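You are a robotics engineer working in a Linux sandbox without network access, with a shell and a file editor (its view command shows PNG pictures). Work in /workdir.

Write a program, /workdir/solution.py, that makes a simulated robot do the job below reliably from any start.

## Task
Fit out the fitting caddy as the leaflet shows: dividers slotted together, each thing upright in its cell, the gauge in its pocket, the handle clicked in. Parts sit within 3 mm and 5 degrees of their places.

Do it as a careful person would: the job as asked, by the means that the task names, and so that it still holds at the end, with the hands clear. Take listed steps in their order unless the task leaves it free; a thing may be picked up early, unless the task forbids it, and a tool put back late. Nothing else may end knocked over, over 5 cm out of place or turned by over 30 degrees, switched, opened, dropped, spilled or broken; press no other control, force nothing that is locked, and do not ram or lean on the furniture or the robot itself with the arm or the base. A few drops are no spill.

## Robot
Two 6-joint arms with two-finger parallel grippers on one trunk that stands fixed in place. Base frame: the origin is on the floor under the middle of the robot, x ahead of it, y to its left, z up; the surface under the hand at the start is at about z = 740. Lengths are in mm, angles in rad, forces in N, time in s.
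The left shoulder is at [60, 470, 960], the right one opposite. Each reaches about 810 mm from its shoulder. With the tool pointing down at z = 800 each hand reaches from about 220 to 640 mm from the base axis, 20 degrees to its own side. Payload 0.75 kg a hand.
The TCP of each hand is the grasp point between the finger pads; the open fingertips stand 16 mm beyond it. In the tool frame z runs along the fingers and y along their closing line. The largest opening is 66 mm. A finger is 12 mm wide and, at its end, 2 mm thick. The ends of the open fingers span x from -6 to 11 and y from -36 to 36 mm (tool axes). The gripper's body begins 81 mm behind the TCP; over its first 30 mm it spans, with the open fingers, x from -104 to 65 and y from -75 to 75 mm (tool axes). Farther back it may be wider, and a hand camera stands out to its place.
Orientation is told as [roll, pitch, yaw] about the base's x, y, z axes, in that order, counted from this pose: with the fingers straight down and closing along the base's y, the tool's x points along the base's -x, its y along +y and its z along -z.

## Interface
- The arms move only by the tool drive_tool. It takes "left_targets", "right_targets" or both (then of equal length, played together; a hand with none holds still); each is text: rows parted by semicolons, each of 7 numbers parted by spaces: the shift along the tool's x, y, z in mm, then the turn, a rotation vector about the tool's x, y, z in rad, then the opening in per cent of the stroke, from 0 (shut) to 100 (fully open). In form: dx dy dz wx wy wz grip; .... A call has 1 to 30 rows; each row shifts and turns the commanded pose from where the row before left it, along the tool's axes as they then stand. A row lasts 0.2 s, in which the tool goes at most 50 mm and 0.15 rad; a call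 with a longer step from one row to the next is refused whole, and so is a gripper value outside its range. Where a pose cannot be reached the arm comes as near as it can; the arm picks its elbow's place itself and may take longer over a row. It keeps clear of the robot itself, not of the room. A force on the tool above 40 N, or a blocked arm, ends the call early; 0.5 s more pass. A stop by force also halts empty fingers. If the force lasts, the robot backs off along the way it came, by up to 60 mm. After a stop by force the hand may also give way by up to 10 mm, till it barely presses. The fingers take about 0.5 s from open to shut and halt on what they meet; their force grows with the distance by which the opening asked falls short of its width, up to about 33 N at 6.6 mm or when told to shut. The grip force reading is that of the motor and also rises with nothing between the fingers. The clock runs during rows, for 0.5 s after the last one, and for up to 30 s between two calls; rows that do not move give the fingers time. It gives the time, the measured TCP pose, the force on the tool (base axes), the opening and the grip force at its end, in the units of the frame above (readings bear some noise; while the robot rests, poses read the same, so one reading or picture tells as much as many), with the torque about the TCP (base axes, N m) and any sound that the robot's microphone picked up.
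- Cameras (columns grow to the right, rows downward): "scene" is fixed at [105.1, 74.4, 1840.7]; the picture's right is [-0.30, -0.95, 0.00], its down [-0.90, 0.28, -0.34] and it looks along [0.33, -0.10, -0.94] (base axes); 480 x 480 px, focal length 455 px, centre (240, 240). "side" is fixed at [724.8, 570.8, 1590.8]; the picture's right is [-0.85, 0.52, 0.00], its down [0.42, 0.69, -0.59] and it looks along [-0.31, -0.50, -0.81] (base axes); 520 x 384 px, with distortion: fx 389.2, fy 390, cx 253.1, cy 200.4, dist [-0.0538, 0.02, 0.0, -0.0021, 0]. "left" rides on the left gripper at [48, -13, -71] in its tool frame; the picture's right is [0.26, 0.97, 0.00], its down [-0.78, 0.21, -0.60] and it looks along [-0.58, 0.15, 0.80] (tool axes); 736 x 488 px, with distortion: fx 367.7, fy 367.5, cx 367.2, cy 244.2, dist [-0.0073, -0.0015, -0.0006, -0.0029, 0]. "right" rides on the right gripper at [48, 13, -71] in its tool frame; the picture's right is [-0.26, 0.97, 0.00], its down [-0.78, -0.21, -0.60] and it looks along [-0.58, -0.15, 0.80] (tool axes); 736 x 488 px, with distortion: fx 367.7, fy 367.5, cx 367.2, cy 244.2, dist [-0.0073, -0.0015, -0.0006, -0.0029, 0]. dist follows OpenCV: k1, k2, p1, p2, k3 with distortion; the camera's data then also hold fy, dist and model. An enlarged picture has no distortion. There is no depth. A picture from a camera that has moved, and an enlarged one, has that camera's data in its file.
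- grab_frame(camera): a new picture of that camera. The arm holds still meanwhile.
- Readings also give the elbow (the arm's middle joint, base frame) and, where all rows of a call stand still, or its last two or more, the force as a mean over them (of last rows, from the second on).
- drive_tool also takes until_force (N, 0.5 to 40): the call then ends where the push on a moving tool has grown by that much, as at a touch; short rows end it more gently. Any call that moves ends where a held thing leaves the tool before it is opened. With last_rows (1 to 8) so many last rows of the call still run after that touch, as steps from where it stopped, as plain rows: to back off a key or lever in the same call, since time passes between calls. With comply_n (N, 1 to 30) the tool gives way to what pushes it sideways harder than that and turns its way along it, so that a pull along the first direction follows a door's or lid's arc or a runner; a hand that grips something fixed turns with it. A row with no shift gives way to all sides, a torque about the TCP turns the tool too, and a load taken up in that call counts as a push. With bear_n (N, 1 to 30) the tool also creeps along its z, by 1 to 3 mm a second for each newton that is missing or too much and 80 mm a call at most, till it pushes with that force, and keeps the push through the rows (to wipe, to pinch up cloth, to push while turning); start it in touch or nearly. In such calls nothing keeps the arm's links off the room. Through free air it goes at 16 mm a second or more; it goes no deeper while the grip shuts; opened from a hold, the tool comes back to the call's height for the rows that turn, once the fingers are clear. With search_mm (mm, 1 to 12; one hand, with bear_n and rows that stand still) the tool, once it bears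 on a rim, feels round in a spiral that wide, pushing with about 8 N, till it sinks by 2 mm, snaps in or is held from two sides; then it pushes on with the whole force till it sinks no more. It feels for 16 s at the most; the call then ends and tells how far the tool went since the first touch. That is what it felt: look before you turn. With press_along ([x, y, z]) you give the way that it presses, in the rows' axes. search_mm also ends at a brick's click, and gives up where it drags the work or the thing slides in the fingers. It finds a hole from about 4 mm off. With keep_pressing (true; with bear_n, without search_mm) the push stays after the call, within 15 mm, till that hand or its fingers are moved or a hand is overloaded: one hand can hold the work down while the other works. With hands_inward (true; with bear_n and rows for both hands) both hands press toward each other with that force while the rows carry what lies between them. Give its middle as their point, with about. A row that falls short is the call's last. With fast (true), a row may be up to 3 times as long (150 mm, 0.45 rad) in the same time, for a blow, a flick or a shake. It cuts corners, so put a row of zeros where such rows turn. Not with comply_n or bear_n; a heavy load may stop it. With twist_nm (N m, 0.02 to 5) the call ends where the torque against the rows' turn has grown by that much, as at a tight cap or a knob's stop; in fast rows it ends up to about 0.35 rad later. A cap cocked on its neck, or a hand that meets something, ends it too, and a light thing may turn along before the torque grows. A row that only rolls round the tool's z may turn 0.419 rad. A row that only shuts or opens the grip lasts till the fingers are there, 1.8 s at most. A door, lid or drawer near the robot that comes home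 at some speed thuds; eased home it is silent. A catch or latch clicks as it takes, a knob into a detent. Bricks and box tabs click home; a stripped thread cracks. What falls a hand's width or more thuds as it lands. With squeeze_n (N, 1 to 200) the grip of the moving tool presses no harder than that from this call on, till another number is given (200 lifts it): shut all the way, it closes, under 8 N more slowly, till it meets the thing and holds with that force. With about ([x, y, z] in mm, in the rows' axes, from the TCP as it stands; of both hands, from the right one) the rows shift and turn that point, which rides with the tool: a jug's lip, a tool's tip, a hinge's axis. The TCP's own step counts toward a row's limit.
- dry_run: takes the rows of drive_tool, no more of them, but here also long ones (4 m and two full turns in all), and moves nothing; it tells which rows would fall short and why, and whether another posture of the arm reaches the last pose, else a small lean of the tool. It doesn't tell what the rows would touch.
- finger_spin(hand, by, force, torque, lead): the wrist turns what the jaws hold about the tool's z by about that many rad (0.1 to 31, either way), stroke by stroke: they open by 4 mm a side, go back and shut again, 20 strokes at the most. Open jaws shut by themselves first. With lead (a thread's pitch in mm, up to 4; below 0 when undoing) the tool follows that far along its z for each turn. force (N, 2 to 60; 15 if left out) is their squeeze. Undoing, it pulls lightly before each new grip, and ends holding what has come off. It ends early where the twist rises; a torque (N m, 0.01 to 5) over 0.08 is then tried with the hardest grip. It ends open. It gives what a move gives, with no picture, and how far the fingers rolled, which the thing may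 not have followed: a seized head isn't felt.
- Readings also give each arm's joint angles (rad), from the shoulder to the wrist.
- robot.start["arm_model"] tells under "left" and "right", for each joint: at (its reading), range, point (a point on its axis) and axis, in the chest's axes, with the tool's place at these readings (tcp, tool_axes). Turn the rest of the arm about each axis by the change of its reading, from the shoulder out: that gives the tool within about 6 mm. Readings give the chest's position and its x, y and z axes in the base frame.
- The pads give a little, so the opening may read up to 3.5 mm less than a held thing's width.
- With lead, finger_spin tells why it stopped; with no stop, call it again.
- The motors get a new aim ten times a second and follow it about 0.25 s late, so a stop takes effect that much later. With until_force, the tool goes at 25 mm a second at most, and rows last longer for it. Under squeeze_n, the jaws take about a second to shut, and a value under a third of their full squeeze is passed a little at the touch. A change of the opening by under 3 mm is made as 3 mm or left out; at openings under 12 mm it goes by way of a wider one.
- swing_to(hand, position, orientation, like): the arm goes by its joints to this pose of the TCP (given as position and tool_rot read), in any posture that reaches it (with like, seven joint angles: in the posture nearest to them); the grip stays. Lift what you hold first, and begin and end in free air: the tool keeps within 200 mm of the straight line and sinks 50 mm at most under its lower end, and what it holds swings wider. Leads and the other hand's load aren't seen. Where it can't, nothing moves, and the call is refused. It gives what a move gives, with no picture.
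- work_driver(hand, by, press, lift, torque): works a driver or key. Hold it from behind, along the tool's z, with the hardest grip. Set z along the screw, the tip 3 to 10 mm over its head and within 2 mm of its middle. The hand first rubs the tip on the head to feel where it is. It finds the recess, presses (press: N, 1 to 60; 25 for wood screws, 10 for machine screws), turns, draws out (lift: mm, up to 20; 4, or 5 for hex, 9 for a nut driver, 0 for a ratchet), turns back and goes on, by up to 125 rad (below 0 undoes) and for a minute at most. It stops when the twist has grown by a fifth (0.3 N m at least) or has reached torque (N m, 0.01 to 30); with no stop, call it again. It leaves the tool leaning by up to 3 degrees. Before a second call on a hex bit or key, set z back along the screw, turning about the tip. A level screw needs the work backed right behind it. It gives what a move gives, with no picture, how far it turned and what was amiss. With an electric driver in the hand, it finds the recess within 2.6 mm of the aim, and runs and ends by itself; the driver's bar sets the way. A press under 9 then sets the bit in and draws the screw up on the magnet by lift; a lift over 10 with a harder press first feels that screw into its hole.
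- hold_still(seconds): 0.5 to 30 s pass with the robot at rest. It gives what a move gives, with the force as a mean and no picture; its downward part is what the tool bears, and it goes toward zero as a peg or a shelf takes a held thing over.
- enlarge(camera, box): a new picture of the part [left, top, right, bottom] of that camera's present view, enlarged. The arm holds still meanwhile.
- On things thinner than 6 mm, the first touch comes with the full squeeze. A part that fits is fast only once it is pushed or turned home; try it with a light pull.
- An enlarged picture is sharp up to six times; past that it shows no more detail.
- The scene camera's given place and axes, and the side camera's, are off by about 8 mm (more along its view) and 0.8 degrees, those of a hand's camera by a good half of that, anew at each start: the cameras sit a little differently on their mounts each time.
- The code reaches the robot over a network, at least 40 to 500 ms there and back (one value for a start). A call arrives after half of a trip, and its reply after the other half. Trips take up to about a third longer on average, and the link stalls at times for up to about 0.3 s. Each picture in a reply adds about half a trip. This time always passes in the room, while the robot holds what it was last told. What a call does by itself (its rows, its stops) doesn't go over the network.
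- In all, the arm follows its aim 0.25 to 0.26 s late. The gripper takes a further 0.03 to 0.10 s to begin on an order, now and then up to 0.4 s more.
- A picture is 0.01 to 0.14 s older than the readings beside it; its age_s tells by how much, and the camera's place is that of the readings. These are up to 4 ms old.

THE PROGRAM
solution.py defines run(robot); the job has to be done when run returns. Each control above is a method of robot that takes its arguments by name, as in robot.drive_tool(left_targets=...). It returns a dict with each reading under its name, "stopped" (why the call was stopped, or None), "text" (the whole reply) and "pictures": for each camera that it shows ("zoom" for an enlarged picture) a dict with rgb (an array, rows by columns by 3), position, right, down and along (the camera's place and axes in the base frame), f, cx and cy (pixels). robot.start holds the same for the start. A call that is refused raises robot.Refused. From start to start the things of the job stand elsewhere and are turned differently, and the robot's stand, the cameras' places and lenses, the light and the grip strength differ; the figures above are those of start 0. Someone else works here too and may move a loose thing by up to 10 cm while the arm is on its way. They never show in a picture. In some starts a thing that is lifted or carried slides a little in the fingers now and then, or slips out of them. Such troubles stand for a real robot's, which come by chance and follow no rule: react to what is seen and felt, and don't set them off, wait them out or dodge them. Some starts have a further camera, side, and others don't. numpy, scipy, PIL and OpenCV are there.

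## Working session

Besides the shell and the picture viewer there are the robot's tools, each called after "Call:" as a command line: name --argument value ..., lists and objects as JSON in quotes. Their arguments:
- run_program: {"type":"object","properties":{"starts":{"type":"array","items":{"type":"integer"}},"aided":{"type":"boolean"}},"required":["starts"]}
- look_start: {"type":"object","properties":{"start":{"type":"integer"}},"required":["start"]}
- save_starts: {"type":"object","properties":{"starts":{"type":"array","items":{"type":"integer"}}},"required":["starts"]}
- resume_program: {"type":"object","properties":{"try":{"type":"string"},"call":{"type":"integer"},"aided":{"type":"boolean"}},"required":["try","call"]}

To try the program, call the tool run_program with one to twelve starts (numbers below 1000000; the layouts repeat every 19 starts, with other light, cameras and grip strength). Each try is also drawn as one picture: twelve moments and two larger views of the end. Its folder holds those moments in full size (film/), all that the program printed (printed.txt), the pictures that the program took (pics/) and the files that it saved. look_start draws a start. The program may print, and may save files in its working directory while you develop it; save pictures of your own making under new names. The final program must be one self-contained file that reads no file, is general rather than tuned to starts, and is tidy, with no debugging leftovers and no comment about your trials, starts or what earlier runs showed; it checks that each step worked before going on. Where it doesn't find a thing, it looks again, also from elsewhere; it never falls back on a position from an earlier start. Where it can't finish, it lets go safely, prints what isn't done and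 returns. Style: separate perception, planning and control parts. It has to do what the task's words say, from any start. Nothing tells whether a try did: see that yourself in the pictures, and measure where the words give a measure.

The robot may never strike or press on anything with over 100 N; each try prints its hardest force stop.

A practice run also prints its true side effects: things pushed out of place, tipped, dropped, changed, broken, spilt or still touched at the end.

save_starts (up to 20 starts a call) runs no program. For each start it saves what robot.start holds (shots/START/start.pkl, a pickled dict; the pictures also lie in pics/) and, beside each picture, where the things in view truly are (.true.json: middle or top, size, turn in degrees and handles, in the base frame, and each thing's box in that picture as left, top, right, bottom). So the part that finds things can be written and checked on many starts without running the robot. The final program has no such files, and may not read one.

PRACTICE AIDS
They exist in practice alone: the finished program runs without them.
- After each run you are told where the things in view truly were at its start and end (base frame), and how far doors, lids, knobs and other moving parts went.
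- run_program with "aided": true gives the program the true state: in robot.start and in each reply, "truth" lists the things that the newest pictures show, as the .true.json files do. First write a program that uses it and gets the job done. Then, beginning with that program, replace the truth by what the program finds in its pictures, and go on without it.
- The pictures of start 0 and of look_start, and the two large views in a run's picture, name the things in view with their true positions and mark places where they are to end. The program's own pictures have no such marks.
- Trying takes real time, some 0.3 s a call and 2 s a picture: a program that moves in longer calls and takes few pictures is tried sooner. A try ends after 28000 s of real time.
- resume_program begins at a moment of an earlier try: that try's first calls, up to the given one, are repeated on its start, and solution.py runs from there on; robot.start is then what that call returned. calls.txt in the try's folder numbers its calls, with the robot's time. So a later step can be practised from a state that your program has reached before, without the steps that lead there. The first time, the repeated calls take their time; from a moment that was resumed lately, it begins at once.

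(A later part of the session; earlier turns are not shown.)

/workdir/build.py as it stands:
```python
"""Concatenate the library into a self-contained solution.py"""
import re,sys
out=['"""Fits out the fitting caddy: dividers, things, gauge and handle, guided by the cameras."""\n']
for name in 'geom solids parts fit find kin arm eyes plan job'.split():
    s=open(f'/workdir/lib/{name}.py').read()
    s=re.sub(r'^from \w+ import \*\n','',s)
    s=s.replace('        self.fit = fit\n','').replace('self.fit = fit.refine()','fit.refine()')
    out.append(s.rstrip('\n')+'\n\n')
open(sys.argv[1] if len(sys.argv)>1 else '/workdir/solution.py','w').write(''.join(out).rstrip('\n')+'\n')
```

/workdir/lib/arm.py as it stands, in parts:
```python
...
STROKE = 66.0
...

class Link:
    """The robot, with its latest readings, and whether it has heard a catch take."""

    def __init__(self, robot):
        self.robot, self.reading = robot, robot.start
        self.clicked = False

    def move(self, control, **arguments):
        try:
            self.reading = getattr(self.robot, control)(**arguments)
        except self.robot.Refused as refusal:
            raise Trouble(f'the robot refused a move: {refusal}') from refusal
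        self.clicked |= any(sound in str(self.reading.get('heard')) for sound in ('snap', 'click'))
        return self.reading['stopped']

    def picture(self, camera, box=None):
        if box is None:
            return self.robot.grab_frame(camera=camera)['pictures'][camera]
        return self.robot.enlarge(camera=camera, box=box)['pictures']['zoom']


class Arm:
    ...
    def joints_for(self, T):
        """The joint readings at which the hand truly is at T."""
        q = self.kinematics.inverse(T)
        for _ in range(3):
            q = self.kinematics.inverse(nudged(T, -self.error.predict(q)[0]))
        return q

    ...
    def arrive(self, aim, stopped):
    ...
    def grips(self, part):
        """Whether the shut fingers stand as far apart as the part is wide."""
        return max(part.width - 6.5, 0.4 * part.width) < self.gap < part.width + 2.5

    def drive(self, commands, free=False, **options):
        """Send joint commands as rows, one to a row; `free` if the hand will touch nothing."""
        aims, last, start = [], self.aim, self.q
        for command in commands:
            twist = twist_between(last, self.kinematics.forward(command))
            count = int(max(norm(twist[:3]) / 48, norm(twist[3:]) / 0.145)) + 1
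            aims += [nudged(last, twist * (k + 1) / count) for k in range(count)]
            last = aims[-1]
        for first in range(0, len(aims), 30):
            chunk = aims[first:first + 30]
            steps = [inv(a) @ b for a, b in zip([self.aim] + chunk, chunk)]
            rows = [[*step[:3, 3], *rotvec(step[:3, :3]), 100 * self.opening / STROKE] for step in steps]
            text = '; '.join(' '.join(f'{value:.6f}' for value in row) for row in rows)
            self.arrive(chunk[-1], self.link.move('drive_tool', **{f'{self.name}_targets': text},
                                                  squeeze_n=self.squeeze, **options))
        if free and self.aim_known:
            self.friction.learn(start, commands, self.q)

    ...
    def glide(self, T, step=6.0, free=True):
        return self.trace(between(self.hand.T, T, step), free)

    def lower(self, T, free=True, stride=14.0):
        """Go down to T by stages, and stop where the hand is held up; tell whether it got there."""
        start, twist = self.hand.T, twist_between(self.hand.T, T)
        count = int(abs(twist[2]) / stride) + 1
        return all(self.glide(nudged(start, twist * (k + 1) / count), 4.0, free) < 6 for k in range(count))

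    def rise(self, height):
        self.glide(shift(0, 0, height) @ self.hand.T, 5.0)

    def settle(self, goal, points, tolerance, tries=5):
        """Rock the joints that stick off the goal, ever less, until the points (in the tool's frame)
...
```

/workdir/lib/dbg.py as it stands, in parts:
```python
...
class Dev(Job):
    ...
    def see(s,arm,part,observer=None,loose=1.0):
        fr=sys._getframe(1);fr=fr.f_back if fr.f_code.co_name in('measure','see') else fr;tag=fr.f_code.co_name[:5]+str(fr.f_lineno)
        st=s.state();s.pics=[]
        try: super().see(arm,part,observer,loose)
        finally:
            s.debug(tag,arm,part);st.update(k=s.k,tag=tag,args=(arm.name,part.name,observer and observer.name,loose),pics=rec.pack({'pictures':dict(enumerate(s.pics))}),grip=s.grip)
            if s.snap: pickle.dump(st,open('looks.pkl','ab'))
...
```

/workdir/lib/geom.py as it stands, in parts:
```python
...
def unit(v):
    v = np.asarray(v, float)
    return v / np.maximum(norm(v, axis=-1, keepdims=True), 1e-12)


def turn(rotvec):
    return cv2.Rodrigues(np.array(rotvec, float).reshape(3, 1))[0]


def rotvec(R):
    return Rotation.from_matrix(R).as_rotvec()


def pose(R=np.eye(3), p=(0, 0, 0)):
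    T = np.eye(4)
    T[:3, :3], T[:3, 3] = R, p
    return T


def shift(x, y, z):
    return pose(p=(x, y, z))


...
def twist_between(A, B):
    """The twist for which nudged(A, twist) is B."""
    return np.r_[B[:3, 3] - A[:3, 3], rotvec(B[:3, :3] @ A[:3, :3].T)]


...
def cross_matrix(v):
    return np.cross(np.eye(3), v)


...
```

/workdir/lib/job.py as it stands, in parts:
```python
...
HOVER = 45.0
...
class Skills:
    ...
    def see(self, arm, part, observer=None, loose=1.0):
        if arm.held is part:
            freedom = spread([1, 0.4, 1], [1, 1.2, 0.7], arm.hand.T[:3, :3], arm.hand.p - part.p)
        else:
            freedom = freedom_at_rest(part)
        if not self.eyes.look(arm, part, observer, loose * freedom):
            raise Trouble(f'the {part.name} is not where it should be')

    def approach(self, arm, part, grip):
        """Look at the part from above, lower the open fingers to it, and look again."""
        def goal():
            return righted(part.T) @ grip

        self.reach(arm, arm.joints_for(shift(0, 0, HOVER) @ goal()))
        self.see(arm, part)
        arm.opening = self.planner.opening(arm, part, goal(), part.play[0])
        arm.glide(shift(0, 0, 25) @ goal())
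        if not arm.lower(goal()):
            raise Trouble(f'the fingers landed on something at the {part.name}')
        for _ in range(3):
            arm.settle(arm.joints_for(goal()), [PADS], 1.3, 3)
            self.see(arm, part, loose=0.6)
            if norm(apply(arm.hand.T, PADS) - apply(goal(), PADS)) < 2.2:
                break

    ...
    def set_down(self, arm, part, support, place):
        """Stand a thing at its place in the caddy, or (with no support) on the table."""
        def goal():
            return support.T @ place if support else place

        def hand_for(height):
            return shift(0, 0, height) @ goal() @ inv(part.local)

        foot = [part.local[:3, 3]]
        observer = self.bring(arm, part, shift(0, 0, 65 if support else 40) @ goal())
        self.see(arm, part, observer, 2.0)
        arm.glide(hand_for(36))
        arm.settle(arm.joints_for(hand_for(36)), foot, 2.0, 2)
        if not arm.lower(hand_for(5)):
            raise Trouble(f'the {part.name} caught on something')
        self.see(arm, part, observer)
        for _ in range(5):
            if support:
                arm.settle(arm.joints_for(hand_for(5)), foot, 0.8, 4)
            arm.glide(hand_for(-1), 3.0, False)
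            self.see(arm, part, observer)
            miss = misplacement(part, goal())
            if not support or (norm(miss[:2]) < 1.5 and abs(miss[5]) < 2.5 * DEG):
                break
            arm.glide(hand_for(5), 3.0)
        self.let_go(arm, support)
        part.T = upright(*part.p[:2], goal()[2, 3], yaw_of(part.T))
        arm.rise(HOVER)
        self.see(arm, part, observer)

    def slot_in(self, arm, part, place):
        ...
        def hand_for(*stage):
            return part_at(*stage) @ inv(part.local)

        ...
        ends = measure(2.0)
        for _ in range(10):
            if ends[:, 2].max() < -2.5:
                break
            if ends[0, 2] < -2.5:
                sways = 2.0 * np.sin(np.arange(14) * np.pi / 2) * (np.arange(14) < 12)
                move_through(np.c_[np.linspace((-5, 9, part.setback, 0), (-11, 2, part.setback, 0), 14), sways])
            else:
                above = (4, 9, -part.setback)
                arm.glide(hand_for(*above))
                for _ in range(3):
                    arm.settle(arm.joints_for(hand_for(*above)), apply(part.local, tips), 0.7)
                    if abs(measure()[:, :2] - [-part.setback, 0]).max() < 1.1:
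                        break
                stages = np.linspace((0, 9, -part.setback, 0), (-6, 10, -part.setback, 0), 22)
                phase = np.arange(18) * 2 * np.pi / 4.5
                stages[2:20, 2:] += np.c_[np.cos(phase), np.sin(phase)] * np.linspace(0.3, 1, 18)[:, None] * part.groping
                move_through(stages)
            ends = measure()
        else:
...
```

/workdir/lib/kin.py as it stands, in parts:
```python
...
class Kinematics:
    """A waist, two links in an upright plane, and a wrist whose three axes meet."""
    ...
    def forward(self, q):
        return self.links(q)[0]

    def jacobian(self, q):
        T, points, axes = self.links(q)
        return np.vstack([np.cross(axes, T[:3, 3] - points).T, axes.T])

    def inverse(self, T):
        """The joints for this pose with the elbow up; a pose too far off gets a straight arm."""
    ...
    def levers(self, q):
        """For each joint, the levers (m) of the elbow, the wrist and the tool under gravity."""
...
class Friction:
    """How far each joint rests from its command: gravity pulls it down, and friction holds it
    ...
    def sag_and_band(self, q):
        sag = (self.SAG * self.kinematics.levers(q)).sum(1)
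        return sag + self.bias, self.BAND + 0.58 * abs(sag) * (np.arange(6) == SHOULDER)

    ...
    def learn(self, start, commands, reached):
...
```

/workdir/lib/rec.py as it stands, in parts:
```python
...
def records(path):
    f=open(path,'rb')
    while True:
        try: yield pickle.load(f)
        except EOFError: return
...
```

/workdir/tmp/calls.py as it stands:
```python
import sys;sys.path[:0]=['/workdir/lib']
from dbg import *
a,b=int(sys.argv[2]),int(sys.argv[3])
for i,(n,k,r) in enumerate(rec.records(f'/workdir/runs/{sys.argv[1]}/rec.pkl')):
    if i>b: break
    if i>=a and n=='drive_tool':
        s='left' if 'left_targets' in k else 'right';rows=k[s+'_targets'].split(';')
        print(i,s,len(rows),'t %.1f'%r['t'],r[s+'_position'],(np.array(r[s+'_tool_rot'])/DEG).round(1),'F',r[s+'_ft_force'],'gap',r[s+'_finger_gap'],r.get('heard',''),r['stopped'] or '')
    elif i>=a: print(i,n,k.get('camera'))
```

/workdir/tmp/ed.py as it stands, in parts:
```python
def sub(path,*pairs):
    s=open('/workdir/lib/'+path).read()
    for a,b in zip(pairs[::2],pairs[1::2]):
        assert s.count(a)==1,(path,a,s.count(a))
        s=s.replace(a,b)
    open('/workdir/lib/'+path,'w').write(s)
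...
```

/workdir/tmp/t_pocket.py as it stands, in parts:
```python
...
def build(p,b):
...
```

View /workdir/tmp/a.png

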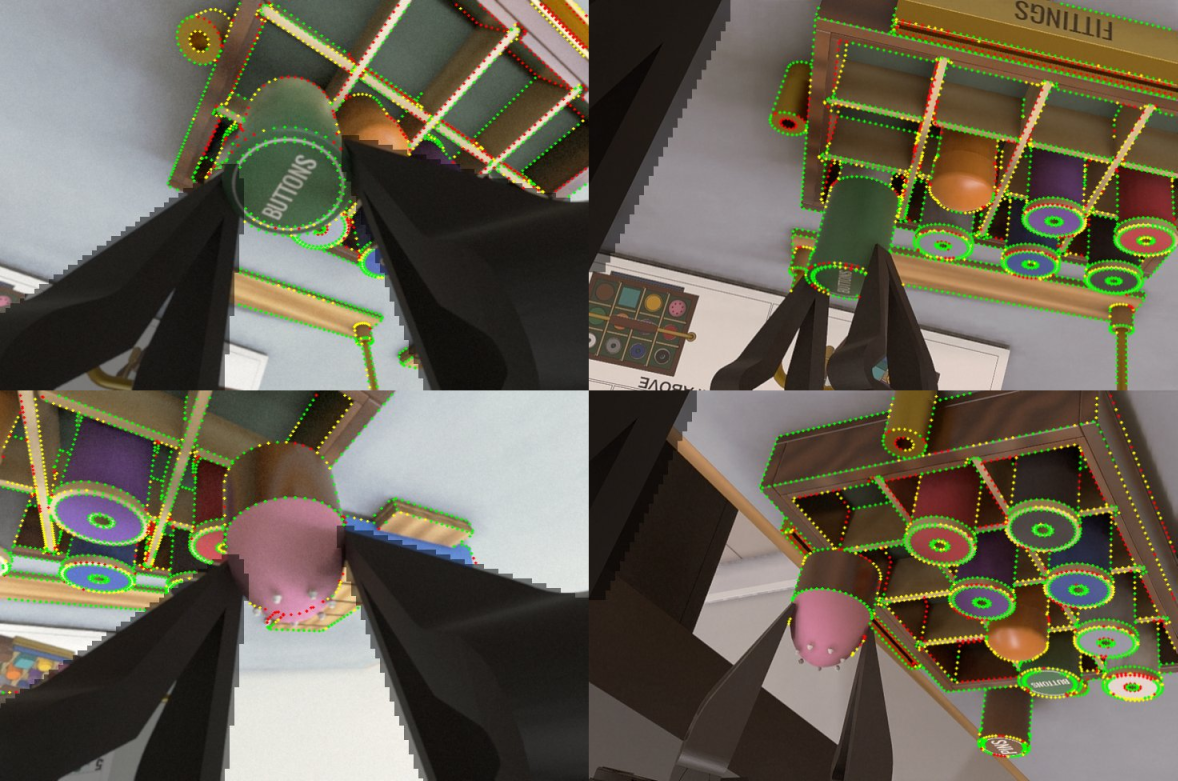

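```bash
cd /workdir; python tmp/calls.py 028_start58 551 572 | grep right | grep -v grab; echo; python tmp/calls.py 028_start58 586 591 | grep right;  python tmp/calls.py 028_start58 610 627 | grep right| grep -v grab; for r in 028_start58 028_start43 028_start44 028_start46 027_start41; do grep -A1 "set_d144\|set_d136\|set_d135" runs/$r/printed.txt | grep -v "set_d144\|set_d136\|set_d135" | grep set_d | sed 's/.*\] \[/[/' | tr '\n' ' '; echo; done
```

```text
553 right 7 t 1286.1 [407.1, -24.0, 837.0] [-0.3  0.4 40.6] F [-13.6, -17.8, -0.1] gap 37.4  
554 right 13 t 1289.8 [406.8, -24.6, 832.4] [-0.6  0.7 40.6] F [4.2, 5.9, -3.7] gap 37.4  
555 right 4 t 1291.7 [405.8, -25.4, 822.5] [-0.5  1.  40.6] F [-6.6, -8.9, 2.7] gap 37.4  
556 right 4 t 1293.5 [406.1, -24.8, 815.4] [-0.5  0.7 40.6] F [-0.7, -1.1, 3.4] gap 37.4  
557 right 5 t 1295.5 [407.1, -25.1, 802.8] [-0.8  0.9 40.3] F [-1.3, -1.8, 3.7] gap 37.4  
560 right 4 t 1299.7 [408.1, -24.6, 797.6] [-0.8  0.4 40.4] F [1.5, 0.6, 4.0] gap 37.4  
563 right 3 t 1303.9 [406.8, -24.9, 801.1] [-1.5  0.9 40.7] F [3.5, 3.3, -8.1] gap 37.4  
564 right 13 t 1307.5 [406.4, -25.0, 802.0] [-1.3  1.  40.6] F [-1.9, -2.1, -2.3] gap 37.4  
565 right 13 t 1311.1 [407.3, -25.8, 802.3] [-1.3  1.  40.6] F [-0.9, -1.4, 0.0] gap 37.4  
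566 right 13 t 1314.8 [404.9, -26.5, 798.5] [-1.1  1.2 40.8] F [3.2, 3.4, -4.2] gap 37.4  
567 right 13 t 1318.4 [406.9, -25.1, 803.7] [-1.2  0.9 40.8] F [6.1, 7.6, -1.0] gap 37.4  
568 right 4 t 1320.3 [406.8, -26.7, 795.6] [-1.5  0.9 40.8] F [-2.7, -4.4, 5.8] gap 37.4  
571 right 3 t 1324.7 [406.8, -26.3, 793.4] [-1.4  0.7 40.6] F [4.0, 5.9, 5.0] gap 58.5  
572 right 11 t 1327.9 [407.2, -25.0, 839.1] [-1.1  0.4 40.9] F [2.9, 4.2, -8.3] gap 58.5  

587 right 6 t 1366.1 [451.8, -354.3, 901.8] [  1.1 -26.2 -47.9] F [1.1, 0.0, -8.2] gap 35.5  
588 right 20 t 1371.1 [358.9, 126.4, 904.2] [  3.3 -27.7  39.5] F [-10.2, -22.8, -2.0] gap 35.5  
589 right 6 t 1373.5 [358.7, 127.8, 855.1] [  3.2 -28.   39.6] F [0.5, 3.0, 5.0] gap 35.5  
591 grab_frame right
610 right 3 t 1414.9 [357.9, 127.9, 908.4] [  3.2 -28.2  40. ] F [12.4, 29.1, -2.1] gap 35.5  
611 right 6 t 1417.2 [357.1, 128.5, 859.8] [  3.6 -28.4  40. ] F [0.9, 2.2, 4.8] gap 35.5  
615 right 7 t 1427.9 [358.1, 126.2, 830.6] [  2.6 -31.4  39.5] F [12.2, 25.5, -5.8] gap 35.5  
616 right 4 t 1429.8 [358.0, 127.0, 822.5] [  2.9 -31.6  39.2] F [0.8, 2.4, 4.6] gap 35.5  
617 right 5 t 1431.9 [357.9, 127.0, 811.0] [  2.9 -31.6  39.2] F [-0.5, 0.2, 5.2] gap 35.5  
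618 right 5 t 1433.9 [357.5, 125.3, 799.6] [  2.9 -31.6  39.2] F [1.4, 3.0, 3.7] gap 35.5  
621 right 13 t 1440.0 [358.0, 125.2, 797.8] [  1.7 -31.2  39.7] F [-0.4, -0.6, -1.9] gap 35.5  
622 right 13 t 1443.7 [357.0, 124.6, 795.1] [  2.  -31.   39.4] F [1.4, 2.1, -2.8] gap 35.5  
623 right 3 t 1445.3 [356.8, 124.8, 790.6] [  2.  -31.   39.5] F [-7.5, -18.4, 4.3] gap 35.5  
626 right 3 t 1449.5 [357.5, 124.4, 789.4] [  1.8 -31.   39.5] F [-6.3, -14.2, 4.0] gap 43.7  
627 right 11 t 1452.9 [358.3, 125.5, 834.7] [  1.6 -30.9  39.9] F [1.9, 3.1, -9.1] gap 43.7  
[ 1.9  0.6 10.2 -0.1 -0.3 -0. ] [ 1.3 -0.6  6.2 -0.3 -0.1 -0. ] [ 1.2  1.5  8.   0.  -0.5  0. ] [ 2.5  0.4  8.1 -0.2 -0.7 -0. ] [-0.6 -0.1  5.8 -0.2 -0.1 -0. ] [ 0.9 -0.2  4.3 -0.2 -0.2 -0. ] [-0.  -0.3  3.9 -0.2 -0.3 -0. ] [ 0.4  0.   5.3  0.3  0.1 -0. ] [ 1.2  0.7  8.7  0.8 -0.6  0. ] [ 1.   0.7  5.2  0.1 -0.1  0. ] [ 1.7  2.   9.1  0.5 -0.2 -0.1] [ 2.2  0.7  6.7  0.1 -1.   0. ] 
[ 0.4  0.1  7.1 -0.1 -0.3 -0. ] [ 0.   0.2  5.7 -0.1  0.1  0. ] [ 0.  -0.4  6.5  0.2 -0.   0. ] [ 1.4  2.1  8.8  0.6 -0.5  0. ] [ 0.8  0.2  5.  -0.  -0.3 -0. ] [ 0.9 -1.1  6.4  0.1 -0.5  0. ] [-0.5 -2.9  7.5 -0.4 -0.3 -0. ] [-2.2 -0.8  2.2 -0.3  0.8  0. ] [-0.4 -0.3  5.5 -0.2  0.1  0. ] [-0.9  0.7  4.1  0.4  0.1 -0. ] [-0.6 -0.6  5.7  0.5 -0.3  0. ] [ 2.7  0.7  8.9  0.  -1.   0. ] [-0.3  0.3  5.5 -0.1 -0.1  0.1] [-0.2  0.4  5.1  0.6 -0.3  0. ] 
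[ 0.6 -0.8  7.2 -0.4  0.1  0. ] [-0.2 -1.3  5.5 -0.   0.3  0. ] [ 1.3  0.4  6.3 -0.2 -0.1 -0. ] [ 2.4  0.   6.7  0.2 -0.4  0. ] [-0.4 -1.8  4.8 -0.2  0.   0. ] [ 0.8  0.2  5.6 -0.1 -0.1 -0. ] [-0.5 -1.   3.9  0.2  0.5 -0. ] [ 0.8 -1.   6.2  0.3 -0.1  0. ] [ 0.5 -0.   5.6 -0.1 -0.2 -0. ] [ 0.7 -1.4  5.5 -0.2  0.   0. ] [ 1.1 -0.3  6.  -0.2  0.   0. ] [ 0.7 -0.1  5.  -0.2 -0.1 -0. ] [ 0.1 -1.7  6.6  0.3  0.  -0. ] [ 0.9 -0.3  5.9  0.1 -0.  -0.1] [ 0.1 -0.1  5.1 -0.  -0.2  0.2] [ 0.7  0.8  5.1  0.1 -0.3  0. ] [ 0.4  0.2  4.1  0.2  0.3 -0. ] [ 0.2  0.6  5.4  0.4 -0.4  0. ] 
[ 1.2 -1.2  7.2 -0.1 -0.3 -0. ] [ 0.2  1.   5.7  0.1  0.  -0. ] [-0.2 -0.3  4.8 -0.2  0.2  0. ] [ 0.8  0.8  6.8 -0.1 -0.2 -0. ] [ 1.2 -0.7  7.7 -0.  -0.1 -0. ] [ 0.6 -0.6  5.7 -0.2  0.1  0. ] [ 0.8 -0.2  6.3 -0.9  0.6  0. ] [ 0.7  0.6  6.8  0.8  0.1 -0. ] [ 0.8  1.7  7.1  0.2 -0.   0. ] [ 1.4  0.1  6.8  0.1 -0.3  0. ] [ 2.8  0.9  7.8  0.1 -0.3 -0.1] [ 3.3  0.4  8.   0.1 -0.9  0. ] 
[-0.5 -0.7  4.5 -0.3  0.1  0. ] [ 1.9 -0.3  5.8  0.  -0.7  0. ] [ 1.3 -1.   7.1 -0.1 -0.3 -0. ] [ 1.1  0.5  8.2  0.1 -0.3  0. ] [ 0.2 -0.8  6.5 -0.2  0.3  0. ] [ 2.   1.4  8.1  0.5 -0.5  0. ] [ 1.2  0.1  5.9 -0.1 -0.3 -0. ] [ 0.1 -0.2  6.8  0.2 -0.3  0. ] [ 0.7  1.1  7.6 -0.1 -0.3 -0. ] [-0.9 -0.4  3.6 -0.2  0.6  0. ] [ 0.2  1.3  5.4  0.4 -1.2  0. ] [ 0.3  0.9  5.3  0.8 -0.2  0. ] [ 0.3 -0.8  5.  -0.3  0.5  0. ] [ 1.4 -0.6  6.5  0.2 -0.2  0. ] [-0.2  0.3  5.9 -0.5 -0.5 -0. ] [0.  1.5 4.  0.3 0.4 0.3] [ 0.6  0.5  4.7  0.3 -0.3  0. ] 
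```

```bash
cd /workdir; cat > tmp/rock.py <<'E'
import sys;sys.path[:0]=['/workdir/lib']
from dbg import *
def calls(run):
    it=rec.records(f'/workdir/runs/{run}/rec.pkl');st=next(it)[2]
    K={s:Kinematics(st['arm_model'][s],st['chest position']) for s in('left','right')};aim={}
    def read(r,s): return K[s].inverse(pose(Rotation.from_euler('xyz',r[s+'_tool_rot']).as_matrix()@DOWN,r[s+'_position']))
    prev=st
    for i,(n,k,r) in enumerate(it):
        if isinstance(r,str): continue
        if n=='swing_to':
            aim[k['hand']]=pose(Rotation.from_euler('xyz',k['orientation']).as_matrix()@DOWN,k['position']);prev=r
        if n=='drive_tool':
            s='left' if 'left_targets' in k else 'right';cm=[]
            if s in aim:
                for row in k[s+'_targets'].split(';'):
                    v=np.array(row.split(),float);aim[s]=aim[s]@pose(turn(v[3:6]),v[:3]);cm.append(K[s].inverse(aim[s]))
                if r['stopped']: del aim[s]
                else: yield i+1,s,K[s],read(prev,s),np.array(cm),read(r,s),r
            prev=r
if __name__=='__main__':
  out={}
  for run in sys.argv[1:]: out[run]=[(i,s,K,a,cm,b,r[s+'_finger_gap']) for i,s,K,a,cm,b,r in calls(run)]
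  pickle.dump(out,open('/workdir/tmp/rock.pkl','wb'))
E
python tmp/rock.py 028_start58 028_start43 028_start44 028_start46 027_start41 027_start39
cat > tmp/rock2.py <<'E'
import sys;sys.path[:0]=['/workdir/lib']
from dbg import *
out=pickle.load(open('/workdir/tmp/rock.pkl','rb'))
F={}
for i,s,K,a,cm,b,gap in out['028_start58']:
    f=F.setdefault(s,Friction(K));bias=f.bias.copy()
    f.learn(a,list(cm),b)
    if s=='right' and (525<=i<=570 or 586<=i<=625):
        sag=(f.SAG*K.levers(b)).sum(1)
        print(i,len(cm),'read-cmd-sag',((b-cm[-1]-sag)*1e3).round(0),'bias',(bias*1e3).round(0),'moved',((b-a)*1e3).round(0))
print(f.sag_and_band(b))
E
python tmp/rock2.py
```

```text
525 17 read-cmd-sag [  1.   3. -34.  -7.  23.   3.] bias [  5.   3. -11. -11.   7.  14.] moved [  445.   807. -1289.    -0.   484.   211.]
526 6 read-cmd-sag [  2.   4. -47.  -7.  27.  10.] bias [  3.   4.  -6. -11.   7.  10.] moved [   3.   31.  111.   -1. -150.   -0.]
531 6 read-cmd-sag [  3.   5. -55.  -3.  36.  -0.] bias [  4.   6.  -7. -11.   8.   9.] moved [  1.  23.  33.  -1. -67.  -2.]
532 13 read-cmd-sag [  3.  22. -42.  -8.  30.   6.] bias [  4.   8. -10.  -9.  10.   7.] moved [-0. -2.  9. -5. -5. -1.]
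533 13 read-cmd-sag [  3.  17. -40.  -8.  28.   7.] bias [  4.  11. -12.  -9.  12.   7.] moved [-0. -8.  4.  1. -4. -1.]
534 5 read-cmd-sag [  4.   0. -42.  -7.  24.  -0.] bias [  4.  12. -14.  -9.  15.   7.] moved [  0.  15.  -0.   1. -23.  -1.]
535 6 read-cmd-sag [  0.  -9. -32.  -5.  15.   2.] bias [  4.  14. -17.  -9.  17.   6.] moved [ -3.   2.  31.  -1. -39.   5.]
536 11 read-cmd-sag [  1.  35. -28.  -6.  16.   2.] bias [  4.  12. -18.  -9.  15.   6.] moved [ -0. -43. -76.  -1. 114.  -1.]
547 6 read-cmd-sag [  2.  36. -32.  -7.  16.   4.] bias [  4.  13. -20.  -9.  15.   6.] moved [   0.  -13. -126.   -0.  136.    5.]
548 3 read-cmd-sag [  3.  33. -38.  -7.  13.  -1.] bias [  4.  15. -20.  -9.  15.   6.] moved [  1. -19.  33.  -1.  11.   2.]
549 6 read-cmd-sag [  3.  -4. -30.  -6.  18.   6.] bias [  4.  15. -21.  -9.  15.   5.] moved [   1.   23.  124.    1. -143.   -3.]
553 7 read-cmd-sag [  1.  -6. -16.  -1.   7.  -1.] bias [  4.  14. -20.  -9.  14.   4.] moved [ 17.  75. -48. -39.  13.  29.]
554 13 read-cmd-sag [  5.  16. -19.  -7.  10.   5.] bias [  4.  12. -20.  -7.  13.   4.] moved [ 1.  8.  1. -4. -3.  2.]
555 4 read-cmd-sag [  4.  -4. -24.  -5.  18.   5.] bias [  4.  13. -20.  -7.  13.   4.] moved [ -0.  10.  15.   2. -20.  -0.]
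556 4 read-cmd-sag [  5. -10. -23.  -3.  17.  -1.] bias [  4.  13. -19.  -7.  13.   3.] moved [  1.   7.  10.  -1. -22.   1.]
557 5 read-cmd-sag [  5.  -1. -33.  -6.  21.   2.] bias [  4.  11. -18.  -7.  13.   3.] moved [ -0.  24.  -3.  -4. -16.   6.]
560 4 read-cmd-sag [ -1.  -7. -25.  -0.  10.   2.] bias [  4.  12. -21.  -7.  15.   4.] moved [ -0.   4.  11.  -2. -23.  -0.]
563 3 read-cmd-sag [  3.  32. -21.  -7.  14.   1.] bias [  3.  11. -20.  -6.  12.   4.] moved [  5.   1. -14. -10.  24.   2.]
564 13 read-cmd-sag [  5.  14. -28.  -8.  19.   3.] bias [  4.  12. -22.  -7.  13.   4.] moved [-1. -2.  2.  3.  1. -1.]
565 13 read-cmd-sag [  3.  12. -28.  -8.  20.   2.] bias [  4.  13. -24.  -7.  15.   4.] moved [-2. -1.  1. -0.  0. -2.]
566 13 read-cmd-sag [  4.  12. -14.  -3.  10.   1.] bias [  4.  13. -25.  -7.  17.   4.] moved [  1.  -1.  16.   5. -12.  -3.]
567 13 read-cmd-sag [  4.  13. -28.  -6.  21.   4.] bias [  4.  13. -22.  -7.  15.   4.] moved [ -0.  -0. -17.  -3.  13.   0.]
568 4 read-cmd-sag [  4.  -8. -23.  -8.  17.  -3.] bias [  4.  13. -24.  -7.  16.   4.] moved [  0.   6.  16.  -5. -21.   2.]
587 6 read-cmd-sag [  6.  20.  -1. -10.   1.   9.] bias [ 4.  3. -9. -4.  9.  0.] moved [  -1. -159.  -67.  116.  189. -178.]
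588 20 read-cmd-sag [ -0.  -1. -24.  -6.  13.   1.] bias [ 4.  5. -8. -5.  6.  2.] moved [  657.   736. -1277.   372.   144. -1145.]
589 6 read-cmd-sag [  0.   0. -35.  -4.  18.  -5.] bias [ 2.  5. -5. -3.  8. -0.] moved [   2.   33.  101.  -20. -136.   32.]
593 6 read-cmd-sag [  1. -10. -15.  -7.   3.  -1.] bias [ 2.  7. -7. -4.  9. -1.] moved [ -0.  24.  32. -13. -67.  18.]
594 13 read-cmd-sag [  2.   8. -33.  -5.  16.  -4.] bias [ 2.  7. -7. -6.  6.  0.] moved [ -0.   1. -25.   1.  19.  -4.]
595 13 read-cmd-sag [  3.   7. -30.  -9.  14.  -0.] bias [ 2.  7. -7. -6.  9.  0.] moved [ 0.  0.  5. -3. -4. -0.]
596 5 read-cmd-sag [  2.  -5. -25.  -4.  11.  -5.] bias [ 2.  7. -9. -6. 10.  0.] moved [ -0.  19.   7.  -2. -26.   5.]
597 5 read-cmd-sag [  2. -12. -38. -11.  18.  -0.] bias [  2.   8. -12.  -6.   9.  -1.] moved [ -0.   5.   4.  -9. -14.  13.]
598 11 read-cmd-sag [  2.  28.  -1. -14.  -7.  10.] bias [  2.   7. -14.  -8.  11.   0.] moved [ -0. -48. -46.  17.  86. -27.]
609 6 read-cmd-sag [  3.  45. -41. -11.  20.   2.] bias [  2.   8. -12.  -9.   8.   2.] moved [  -0.  -16. -111.   16.  130.  -30.]
610 3 read-cmd-sag [  3.  35. -34. -14.   8.   3.] bias [  2.  10. -13.  -8.   9.   1.] moved [  0. -17.  21.  12.  17. -16.]
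611 6 read-cmd-sag [  3.  -7. -20.  -3.   3.  -6.] bias [  2.  12. -15.  -9.  10.   1.] moved [  -0.   22.  121.  -11. -147.   28.]
615 7 read-cmd-sag [ -1.  34. -33.  -3.  18.  -8.] bias [  2.  11. -13.  -8.   6.  -0.] moved [  10.   -5.  117.  -89. -145.   93.]
616 4 read-cmd-sag [  0.  -7. -23.  -2.  10.  -4.] bias [  2.  13. -14.  -7.   8.  -2.] moved [  0.  11.   8.  -5. -23.  11.]
617 5 read-cmd-sag [  0.  -5. -27.  -1.  11.  -5.] bias [  2.  12. -15.  -6.   7.  -1.] moved [  0.  17.   6.  -7. -22.  10.]
618 5 read-cmd-sag [ -0. -10. -16.  -2.   4.  -3.] bias [  2.  12. -17.  -6.   7.  -1.] moved [ -1.  10.  19.  -9. -29.  12.]
621 13 read-cmd-sag [  2.  10. -20. -10.  10.   0.] bias [  2.  10. -15.  -5.   5.  -1.] moved [  3.  14. -25. -11.  27.   1.]
622 13 read-cmd-sag [  2.  12. -16.  -8.   6.   2.] bias [  2.  10. -16.  -7.   6.  -1.] moved [-0.  1.  6.  4. -5.  3.]
623 3 read-cmd-sag [  2.  -8. -16.  -3.  11.  -4.] bias [  2.  10. -16.  -7.   6.  -1.] moved [ 0.  8. -0. -2. -8.  3.]
(array([ 0.,  0.,  0., -0.,  0.,  0.]), array([0.  , 0.  , 0.01, 0.  , 0.  , 0.  ]))
```

```bash
cd /workdir; cat > tmp/rock3.py <<'E'
import sys;sys.path[:0]=['/workdir/lib']
from dbg import *
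out=pickle.load(open('/workdir/tmp/rock.pkl','rb'))
for run in out:
  for side in('left','right'):
    L=[];last=-99
    for i,s,K,a,cm,b,gap in out[run]:
        if s==side and len(cm)==13 and abs(b-a).max()<.05:
            sag=(Friction.SAG*K.levers(b)).sum(1)
            L.append((i,*((b-cm[-1]-sag)*1e3),*twist_between(K.forward(cm[-1]+sag),K.forward(b))[:3],b[2]))
    L=np.array(L);print(run,side,len(L),'mean',L[:,1:].mean(0).round(1),'sd',L[:,1:7].std(0).round(1))
    if run=='028_start58' and side=='right': print(L[::3].round(1))
E
python tmp/rock3.py
```

```text
028_start58 left 34 mean [-1.1  1.3  2.5 -0.4 -5.9  0.1  0.6  0.2 -1.2  1.2] sd [1.2 2.3 4.5 2.9 5.  2.8]
028_start58 right 62 mean [  1.4   8.5 -18.3  -5.9   9.7   3.5   1.2   1.5   0.6   1. ] sd [1.5 4.7 9.  4.4 6.7 5.3]
[[239.    0.4   1.8  -5.9  -1.2   3.8  -4.2   0.8   0.6   0.9   1.2]
 [260.   -0.2   8.4 -24.1  -9.5   6.3  12.7   2.8   2.3   3.2   0.8]
 [267.    1.   10.  -21.7   1.4   8.5  -0.2   0.5   2.6   0.9   0.8]
 [270.    0.3   9.8 -27.9  -6.4  15.    6.3   1.8   2.3   2.7   0.8]
 [302.   -1.    8.6 -10.6   0.5   6.9   0.9   0.6  -0.1  -2.4   0.8]
 [320.    4.   -2.7  -3.1 -16.5   6.1  18.2   0.5   0.6   1.8   1.8]
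 [332.    1.9  13.  -19.2  -4.3   5.5   2.2   1.2   2.3  -1.6   1. ]
 [340.    0.5   2.7  -9.2   1.4   2.9  -4.2   0.7   1.6   1.4   1. ]
 [393.   -1.    7.8 -16.2  -5.3   6.5  -0.1   2.8   0.8   0.4   1.1]
 [420.   -0.4   3.6 -12.2  -5.2   4.2   2.    1.7   1.2   2.    0.9]
 [432.   -0.9   6.6 -24.1  -1.8  15.1  -1.3   2.2   2.    3.4   0.9]
 [459.    1.2  17.2 -22.2  -7.2  13.7   2.9   0.8   0.5  -4.    0.8]
 [467.    1.6  11.6 -25.8  -9.3  15.7   6.9   1.5   1.7   0.6   0.9]
 [503.    1.5   5.7  -9.7 -11.2   6.    6.4   1.1   0.6  -0.6   1.3]
 [532.    3.4  21.9 -41.7  -8.   29.7   6.1   1.3   2.4  -0.2   0.9]
 [564.    5.   13.7 -27.6  -7.8  19.    3.5   0.1   2.3   0.2   0.9]
 [567.    3.6  12.7 -28.1  -5.9  20.9   4.3   0.4   2.    0.9   0.9]
 [621.    2.3  10.3 -20.  -10.3   9.7   0.5   1.1   2.    0.3   0.9]
 [654.    1.9   9.8 -13.8  -7.5   3.7  -0.9   0.9   1.8  -1.4   1.1]
 [688.    1.5  13.6 -27.2  -5.9  10.7   2.8   1.9   2.6   0.1   0.8]
 [722.    1.5   9.9 -17.7  -5.2  11.9   5.    1.    1.4  -0.5   1.2]]
028_start43 left 32 mean [ 1.  -1.3 -0.9 -2.8  1.5  1.8 -0.  -0.4  1.3  0.9] sd [1.2 2.8 7.1 4.1 5.1 3.3]
028_start43 right 36 mean [ 0.9 -1.1  1.4 -9.4 -1.7  5.3  0.5 -0.5  0.3  1. ] sd [1.7 4.6 7.4 5.9 3.9 5.6]
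028_start44 left 48 mean [  4.8   1.8   8.8   3.8 -13.1   1.8  -2.1  -1.4  -3.    1.4] sd [ 3.8  5.1 10.2  8.8  9.6  8.5]
028_start44 right 36 mean [ -3.8  10.  -11.8   3.5   0.1  -8.9   2.4  -0.1  -2.    1. ] sd [1.9 4.5 7.1 4.9 5.7 5.8]
028_start46 left 15 mean [  1.8   7.  -11.9  -3.4   8.4   1.8   0.   -0.7  -0.4   0.9] sd [1.  3.2 6.  1.7 4.  2.4]
028_start46 right 62 mean [ -1.7   8.1 -18.8   4.8  12.7  -4.9   1.9   1.    0.8   1.1] sd [ 1.9  3.6 10.3  8.9  7.3  9.5]
027_start41 left 65 mean [ 0.5  8.9 -8.8 -1.4  3.9  0.1  0.6 -0.7 -2.3  1.3] sd [1.6 5.4 8.3 3.2 5.8 4.9]
027_start41 right 33 mean [-1.5 -1.4  8.6  1.  -8.3 -5.5  0.4 -1.1 -1.5  1. ] sd [2.1 2.6 9.  4.8 6.  4.1]
027_start39 left 55 mean [  4.  -16.4  12.5  -4.6  -2.5   5.7  -1.1  -0.3   5.2   1.3] sd [ 2.2 11.3  8.4  5.5  8.6  5. ]
027_start39 right 33 mean [-0.6  2.5 -3.5 -0.5  0.8 -1.3  0.6 -0.  -0.3  1.1] sd [1.3 4.  9.4 3.5 5.8 3.7]
```

```bash
cd /workdir; cat > tmp/rock4.py <<'E'
import sys;sys.path[:0]=['/workdir/lib']
from dbg import *
out=pickle.load(open('/workdir/tmp/rock.pkl','rb'))
for run in out:
  sw=[(i,k['hand'],np.array(k['position']),r) for i,(n,k,r) in enumerate(rec.records(f'/workdir/runs/{run}/rec.pkl')) if n=='swing_to']
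  for side in('left','right'):
    A=[];y=[];ss=[x for x in sw if x[1]==side];p0=ss[0][2];end=ss[1][0] if len(ss)>1 else 1e9
    for i,s,K,a,cm,b,gap in out[run]:
        if s==side and len(cm)==13 and abs(b-a).max()<.05 and i<end:
            sag=(Friction.SAG*K.levers(b)).sum(1);T=K.forward(cm[-1])
            M=np.eye(6);M[:3,3:]=-cross_matrix(T[:3,3]-p0)
            A.append(np.linalg.solve(K.jacobian(cm[-1]),M));y.append(b-cm[-1]-sag)
    A=np.array(A);y=np.array(y);g=np.linalg.lstsq(A.reshape(-1,6),y.ravel(),rcond=None)[0]
    print(run,side,len(y),'G',(g*S).round(2),'rms before',np.sqrt((y**2).mean(0)).round(4)*1e3,'after',np.sqrt(((y-A@g)**2).mean(0)).round(4)*1e3)
    r=ss[0][3];print('     swing read-cmd',(r[side+'_position']-p0).round(1))
print(sw[0][3]['text'])
E
python tmp/rock4.py
```

```text
028_start58 left 34 G [ 0.22  0.7  -2.31 -0.1  -0.08  0.  ] rms before [1.6 2.6 5.1 2.9 7.7 2.8] after [1.2 2.3 4.5 2.6 4.9 2.4]
     swing read-cmd [ 2.  -0.  -0.6]
028_start58 right 62 G [ 0.48  2.32  1.28 -0.19 -0.13  0.02] rms before [ 2.   9.7 20.4  7.4 11.8  6.4] after [1.4 3.7 8.  4.7 6.5 4.5]
     swing read-cmd [ 2.2  0.1 -1.1]
028_start43 left 32 G [ 0.15  0.36 -0.12 -0.02 -0.27 -0.15] rms before [1.6 3.1 7.2 5.  5.3 3.7] after [1.3 2.7 6.3 4.  5.1 3.8]
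     swing read-cmd [ 1.8 -0.3 -0.8]
028_start43 right 36 G [-0.98  0.58 -0.09 -0.25 -0.42  0.06] rms before [ 2.   4.7  7.6 11.1  4.3  7.7] after [1.6 4.7 7.4 5.3 3.9 5.3]
     swing read-cmd [1.5 0.5 0. ]
028_start44 left 48 G [-3.8  -2.06 -3.88 -0.15 -0.02  0.26] rms before [ 6.1  5.4 13.5  9.6 16.2  8.7] after [3.5 3.6 5.9 4.  7.1 6.6]
     swing read-cmd [ 1.5 -0.  -0.8]
028_start44 right 36 G [ 2.82 -0.74 -2.74  0.16 -0.01  0.04] rms before [ 4.3 11.  13.8  6.   5.7 10.6] after [1.9 3.2 6.1 3.6 6.7 5.5]
     swing read-cmd [ 1.7  0.  -0.8]
028_start46 left 15 G [ 0.2  -1.92  1.68  0.29 -0.11 -0.08] rms before [ 2.1  7.7 13.3  3.9  9.3  3. ] after [1.  3.4 5.6 3.2 3.7 3.5]
     swing read-cmd [ 1.9 -0.2 -0.4]
028_start46 right 62 G [ 3.4   0.94  2.65 -0.16  0.21  0.11] rms before [ 2.6  8.9 21.4 10.1 14.6 10.7] after [1.6 3.3 8.3 5.9 6.9 6.2]
     swing read-cmd [ 1.4 -0.1 -0.2]
027_start41 left 65 G [ 1.01 -1.85  0.39  0.3   0.21  0.03] rms before [ 1.7 10.4 12.1  3.5  7.   4.9] after [1.7 5.5 8.6 3.  6.  4.2]
     swing read-cmd [ 2.1  0.5 -0.6]
027_start41 right 33 G [ 1.   -1.98 -2.68  0.08 -0.14  0.16] rms before [ 2.6  2.9 12.4  5.  10.2  6.9] after [2.  2.5 7.8 3.  6.  3.5]
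     swing read-cmd [1.7 0.1 0.1]
027_start39 left 55 G [-3.69 -0.13  3.47  0.01 -0.21  0.02] rms before [ 4.5 19.9 15.   7.2  8.9  7.6] after [1.8 8.3 5.5 4.4 5.6 4.9]
     swing read-cmd [ 1.8 -0.1  0. ]
027_start39 right 4 G [-1.01  0.74 -1.46  0.11 -0.07 -0.04] rms before [1.8 2.5 3.7 3.  4.5 3.7] after [0.4 2.  3.6 2.5 4.1 1.9]
     swing read-cmd [ 2.2  0.  -0.8]
t: 2.0
left_position: [175.4, 473.2, 1131.2]
left_tool_rot: [0.003, -0.002, -0.496]
left_ft_force: [4.9, -0.3, 5.3]
left_torque: [0.1, -0.31, 0.04]
left_finger_gap: 65.9
left_grip_force: 0.0
left_joint angles: [-0.023, -0.759, 0.0, 1.948, -0.003, 1.951, -0.52]
left_elbow: [-104.0, 465.9, 1217.8]
right_position: [340.7, -241.2, 1049.2]
right_tool_rot: [-0.007, 0.008, 0.001]
right_ft_force: [1.1, -0.5, 0.1]
right_torque: [-0.13, 0.11, -0.02]
right_finger_gap: 65.9
right_grip_force: 0.1
right_joint angles: [0.682, 0.016, 0.0, 1.588, 0.002, 1.55, 0.681]
right_elbow: [110.0, -428.9, 1259.1]
chest position: [0.1, -0.2, 959.7]
chest axes: [[1.0, 0.0001, 0.0], [-0.0001, 1.0, 0.0], [0.0, 0.0, 1.0]]
```

```bash
cd /workdir; cat > tmp/rock5.py <<'E'
import sys;sys.path[:0]=['/workdir/lib']
from dbg import *
for run in sys.argv[1:]:
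  R=[(n,k,{a:b for a,b in r.items() if a!='pictures'}) for n,k,r in rec.records(f'/workdir/runs/{run}/rec.pkl') if not isinstance(r,str)]
  st=R[0][2];K={s:Kinematics(st['arm_model'][s],st['chest position']) for s in('left','right')}
  for d1,d2 in((6,6),(1,6),(2,6),(6,4),(6,3),(1,4),(1,3),(2,4),(2,3)):
    aim={};res={'left':[],'right':[]};prev=st
    for n,k,r in R[1:]:
        if n=='swing_to': aim[k['hand']]=pose(Rotation.from_euler('xyz',k['orientation']).as_matrix()@DOWN,k['position'])
        if n=='drive_tool':
            s='left' if 'left_targets' in k else 'right'
            if s in aim:
                rows=k[s+'_targets'].split(';')
                for row in rows:
                    v=np.array(row.split(),float);aim[s]=aim[s]@pose(turn(v[3:6].round(d2)),v[:3].round(d1))
                if r['stopped']: del aim[s]
                elif len(rows)==13 and norm(np.subtract(r[s+'_position'],prev[s+'_position']))<10:
                    b=K[s].inverse(pose(Rotation.from_euler('xyz',r[s+'_tool_rot']).as_matrix()@DOWN,r[s+'_position']))
                    res[s].append(b-K[s].inverse(aim[s])-(Friction.SAG*K[s].levers(b)).sum(1))
        if 'left_position' in r: prev=r
    print(run,d1,d2,*[np.sqrt((np.array(v)**2).mean(0)).round(4)*1e3 for v in res.values()])
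E
python tmp/rock5.py 028_start58 028_start44; grep -m3 drive_tool runs/028_start44/calls.txt | cut -c1-400
```

```text
028_start58 6 6 [1.6 2.6 5.1 2.9 7.7 2.8] [ 2.   9.7 20.4  7.4 11.8  6.4]
028_start58 1 6 [0.7 3.3 4.9 2.8 5.3 3. ] [1.  4.7 7.7 6.6 5.4 4.6]
028_start58 2 6 [1.7 2.6 5.6 2.9 8.2 2.9] [ 2.  10.2 21.   7.4 11.9  6.4]
028_start58 6 4 [1.2 3.2 4.7 3.9 7.  3.9] [ 2.2 11.  23.4  8.1 15.5  7. ]
028_start58 6 3 [ 2.  11.8 21.8 21.   8.  30.3] [ 2.8 20.6 41.7  9.  23.2 13.2]
028_start58 1 4 [0.8 2.6 4.2 3.9 4.8 4.6] [ 1.1  6.  10.2  7.3  7.9  5.2]
028_start58 1 3 [ 2.3 14.8 22.  21.2  6.8 29.7] [ 2.5 16.1 28.9  8.4 16.2 12.4]
028_start58 2 4 [1.3 3.1 5.1 4.  7.5 4. ] [ 2.1 11.6 24.1  8.1 15.5  7.1]
028_start58 2 3 [ 2.  12.  22.6 20.8  8.4 30.2] [ 2.8 21.  42.1  9.1 23.2 13.2]
028_start44 6 6 [ 6.1  5.4 13.5  9.6 16.2  8.7] [ 4.3 11.  13.8  6.   5.7 10.6]
028_start44 1 6 [1.3 2.7 4.4 4.8 6.4 4.8] [1.2 3.3 4.9 4.5 5.9 6.5]
028_start44 2 6 [ 6.2  5.5 12.9  9.6 15.9  8.7] [ 4.1 10.3 12.6  5.8  5.8 10.3]
028_start44 6 4 [ 6.3  5.8 13.9  9.1 15.9  8.8] [ 4.3 11.4 13.5  5.5  5.1  9.4]
028_start44 6 3 [11.4 27.2 47.  35.  35.8 70. ] [ 9.6 20.  29.9 22.7 19.3 28.5]
028_start44 1 4 [1.4 3.1 5.  4.5 6.2 5. ] [1.2 3.6 5.2 4.1 6.  5.5]
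028_start44 1 3 [ 7.5 25.2 48.1 42.1 41.7 72.4] [ 6.6 12.7 18.8 24.5 16.6 32. ]
028_start44 2 4 [ 6.3  5.9 13.3  9.1 15.5  8.8] [ 4.2 10.6 12.3  5.3  5.2  9.2]
028_start44 2 3 [11.4 27.4 47.4 35.  36.1 70.1] [ 9.4 19.3 28.9 22.8 18.9 28.7]
17 24.4 s drive_tool
18 26.2 s drive_tool
20 28.2 s drive_tool
```

```bash
cd /workdir; cp -r lib tmp/lib_028; cat tmp/ed.py; cat > tmp/e1.py <<'E'
import sys;sys.path.insert(0,'/workdir/tmp')
from ed import *
sub('arm.py','''            chunk = aims[first:first + 30]
            steps = [inv(a) @ b for a, b in zip([self.aim] + chunk, chunk)]
            rows = [[*step[:3, 3], *rotvec(step[:3, :3]), 100 * self.opening / STROKE] for step in steps]
            text = '; '.join(' '.join(f'{value:.6f}' for value in row) for row in rows)
            self.arrive(chunk[-1], self.link.move('drive_tool', **{f'{self.name}_targets': text},
                                                  squeeze_n=self.squeeze, **options))
''','''            aim, rows = self.aim, []
            for target in aims[first:first + 30]:
                # Rows are read to 0.1 mm; the next row makes up for what is rounded off.
                step = inv(aim) @ target
                way, spin = step[:3, 3].round(1), rotvec(step[:3, :3]).round(4)
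                aim = aim @ pose(turn(spin), way)
                rows.append(' '.join(f'{value:.4f}' for value in (*way, *spin, 100 * self.opening / STROKE)))
            self.arrive(aim, self.link.move('drive_tool', **{f'{self.name}_targets': '; '.join(rows)}, squeeze_n=self.squeeze))
''','def drive(self, commands, free=False, **options):','def drive(self, commands, free=False):',
'''        count = int(abs(twist[2]) / stride) + 1
''','''        count = int(norm(twist[:3]) / stride) + 1
''',
'''        self.glide(shift(0, 0, height) @ self.hand.T, 5.0)
''','''        self.glide(shift(0, 0, height) @ self.hand.T if self.held else above(self.hand.T, height), 5.0)
''',
'''class Link:
''','''def above(T, height):
    """The hand's pose T drawn up as steeply as it can be without a move along the fingers' closing line."""
    return shift(*height * unit(Z - T[2, 1] * T[:3, 1])) @ T


class Link:
''')
sub('job.py','arm.joints_for(shift(0, 0, HOVER) @ goal()))\n        self.see(arm, part)','arm.joints_for(above(goal(), HOVER)))\n        self.see(arm, part)',
'arm.glide(shift(0, 0, 25) @ goal())','arm.glide(above(goal(), 25))',
'arm.settle(arm.joints_for(hand_for(36)), foot, 2.0, 2)','arm.settle(arm.joints_for(hand_for(36)), foot, 2.0, 4)',
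'''                above = (4, 9, -part.setback)
                arm.glide(hand_for(*above))
''','''                poised = (4, 9, -part.setback)
                arm.glide(hand_for(*poised))
''','arm.joints_for(hand_for(*above))','arm.joints_for(hand_for(*poised))')
E
python tmp/e1.py; grep -n "options" lib/arm.py
```

```text
def sub(path,*pairs):
    s=open('/workdir/lib/'+path).read()
    for a,b in zip(pairs[::2],pairs[1::2]):
        assert s.count(a)==1,(path,a,s.count(a))
        s=s.replace(a,b)
    open('/workdir/lib/'+path,'w').write(s)
def span(path,a,b,new):
    s=open('/workdir/lib/'+path).read();assert s.count(a)==1,(a,s.count(a));i=s.index(a);j=s.index(b,i+1) if b else len(s)
    open('/workdir/lib/'+path,'w').write(s[:i]+new+s[j:])
```

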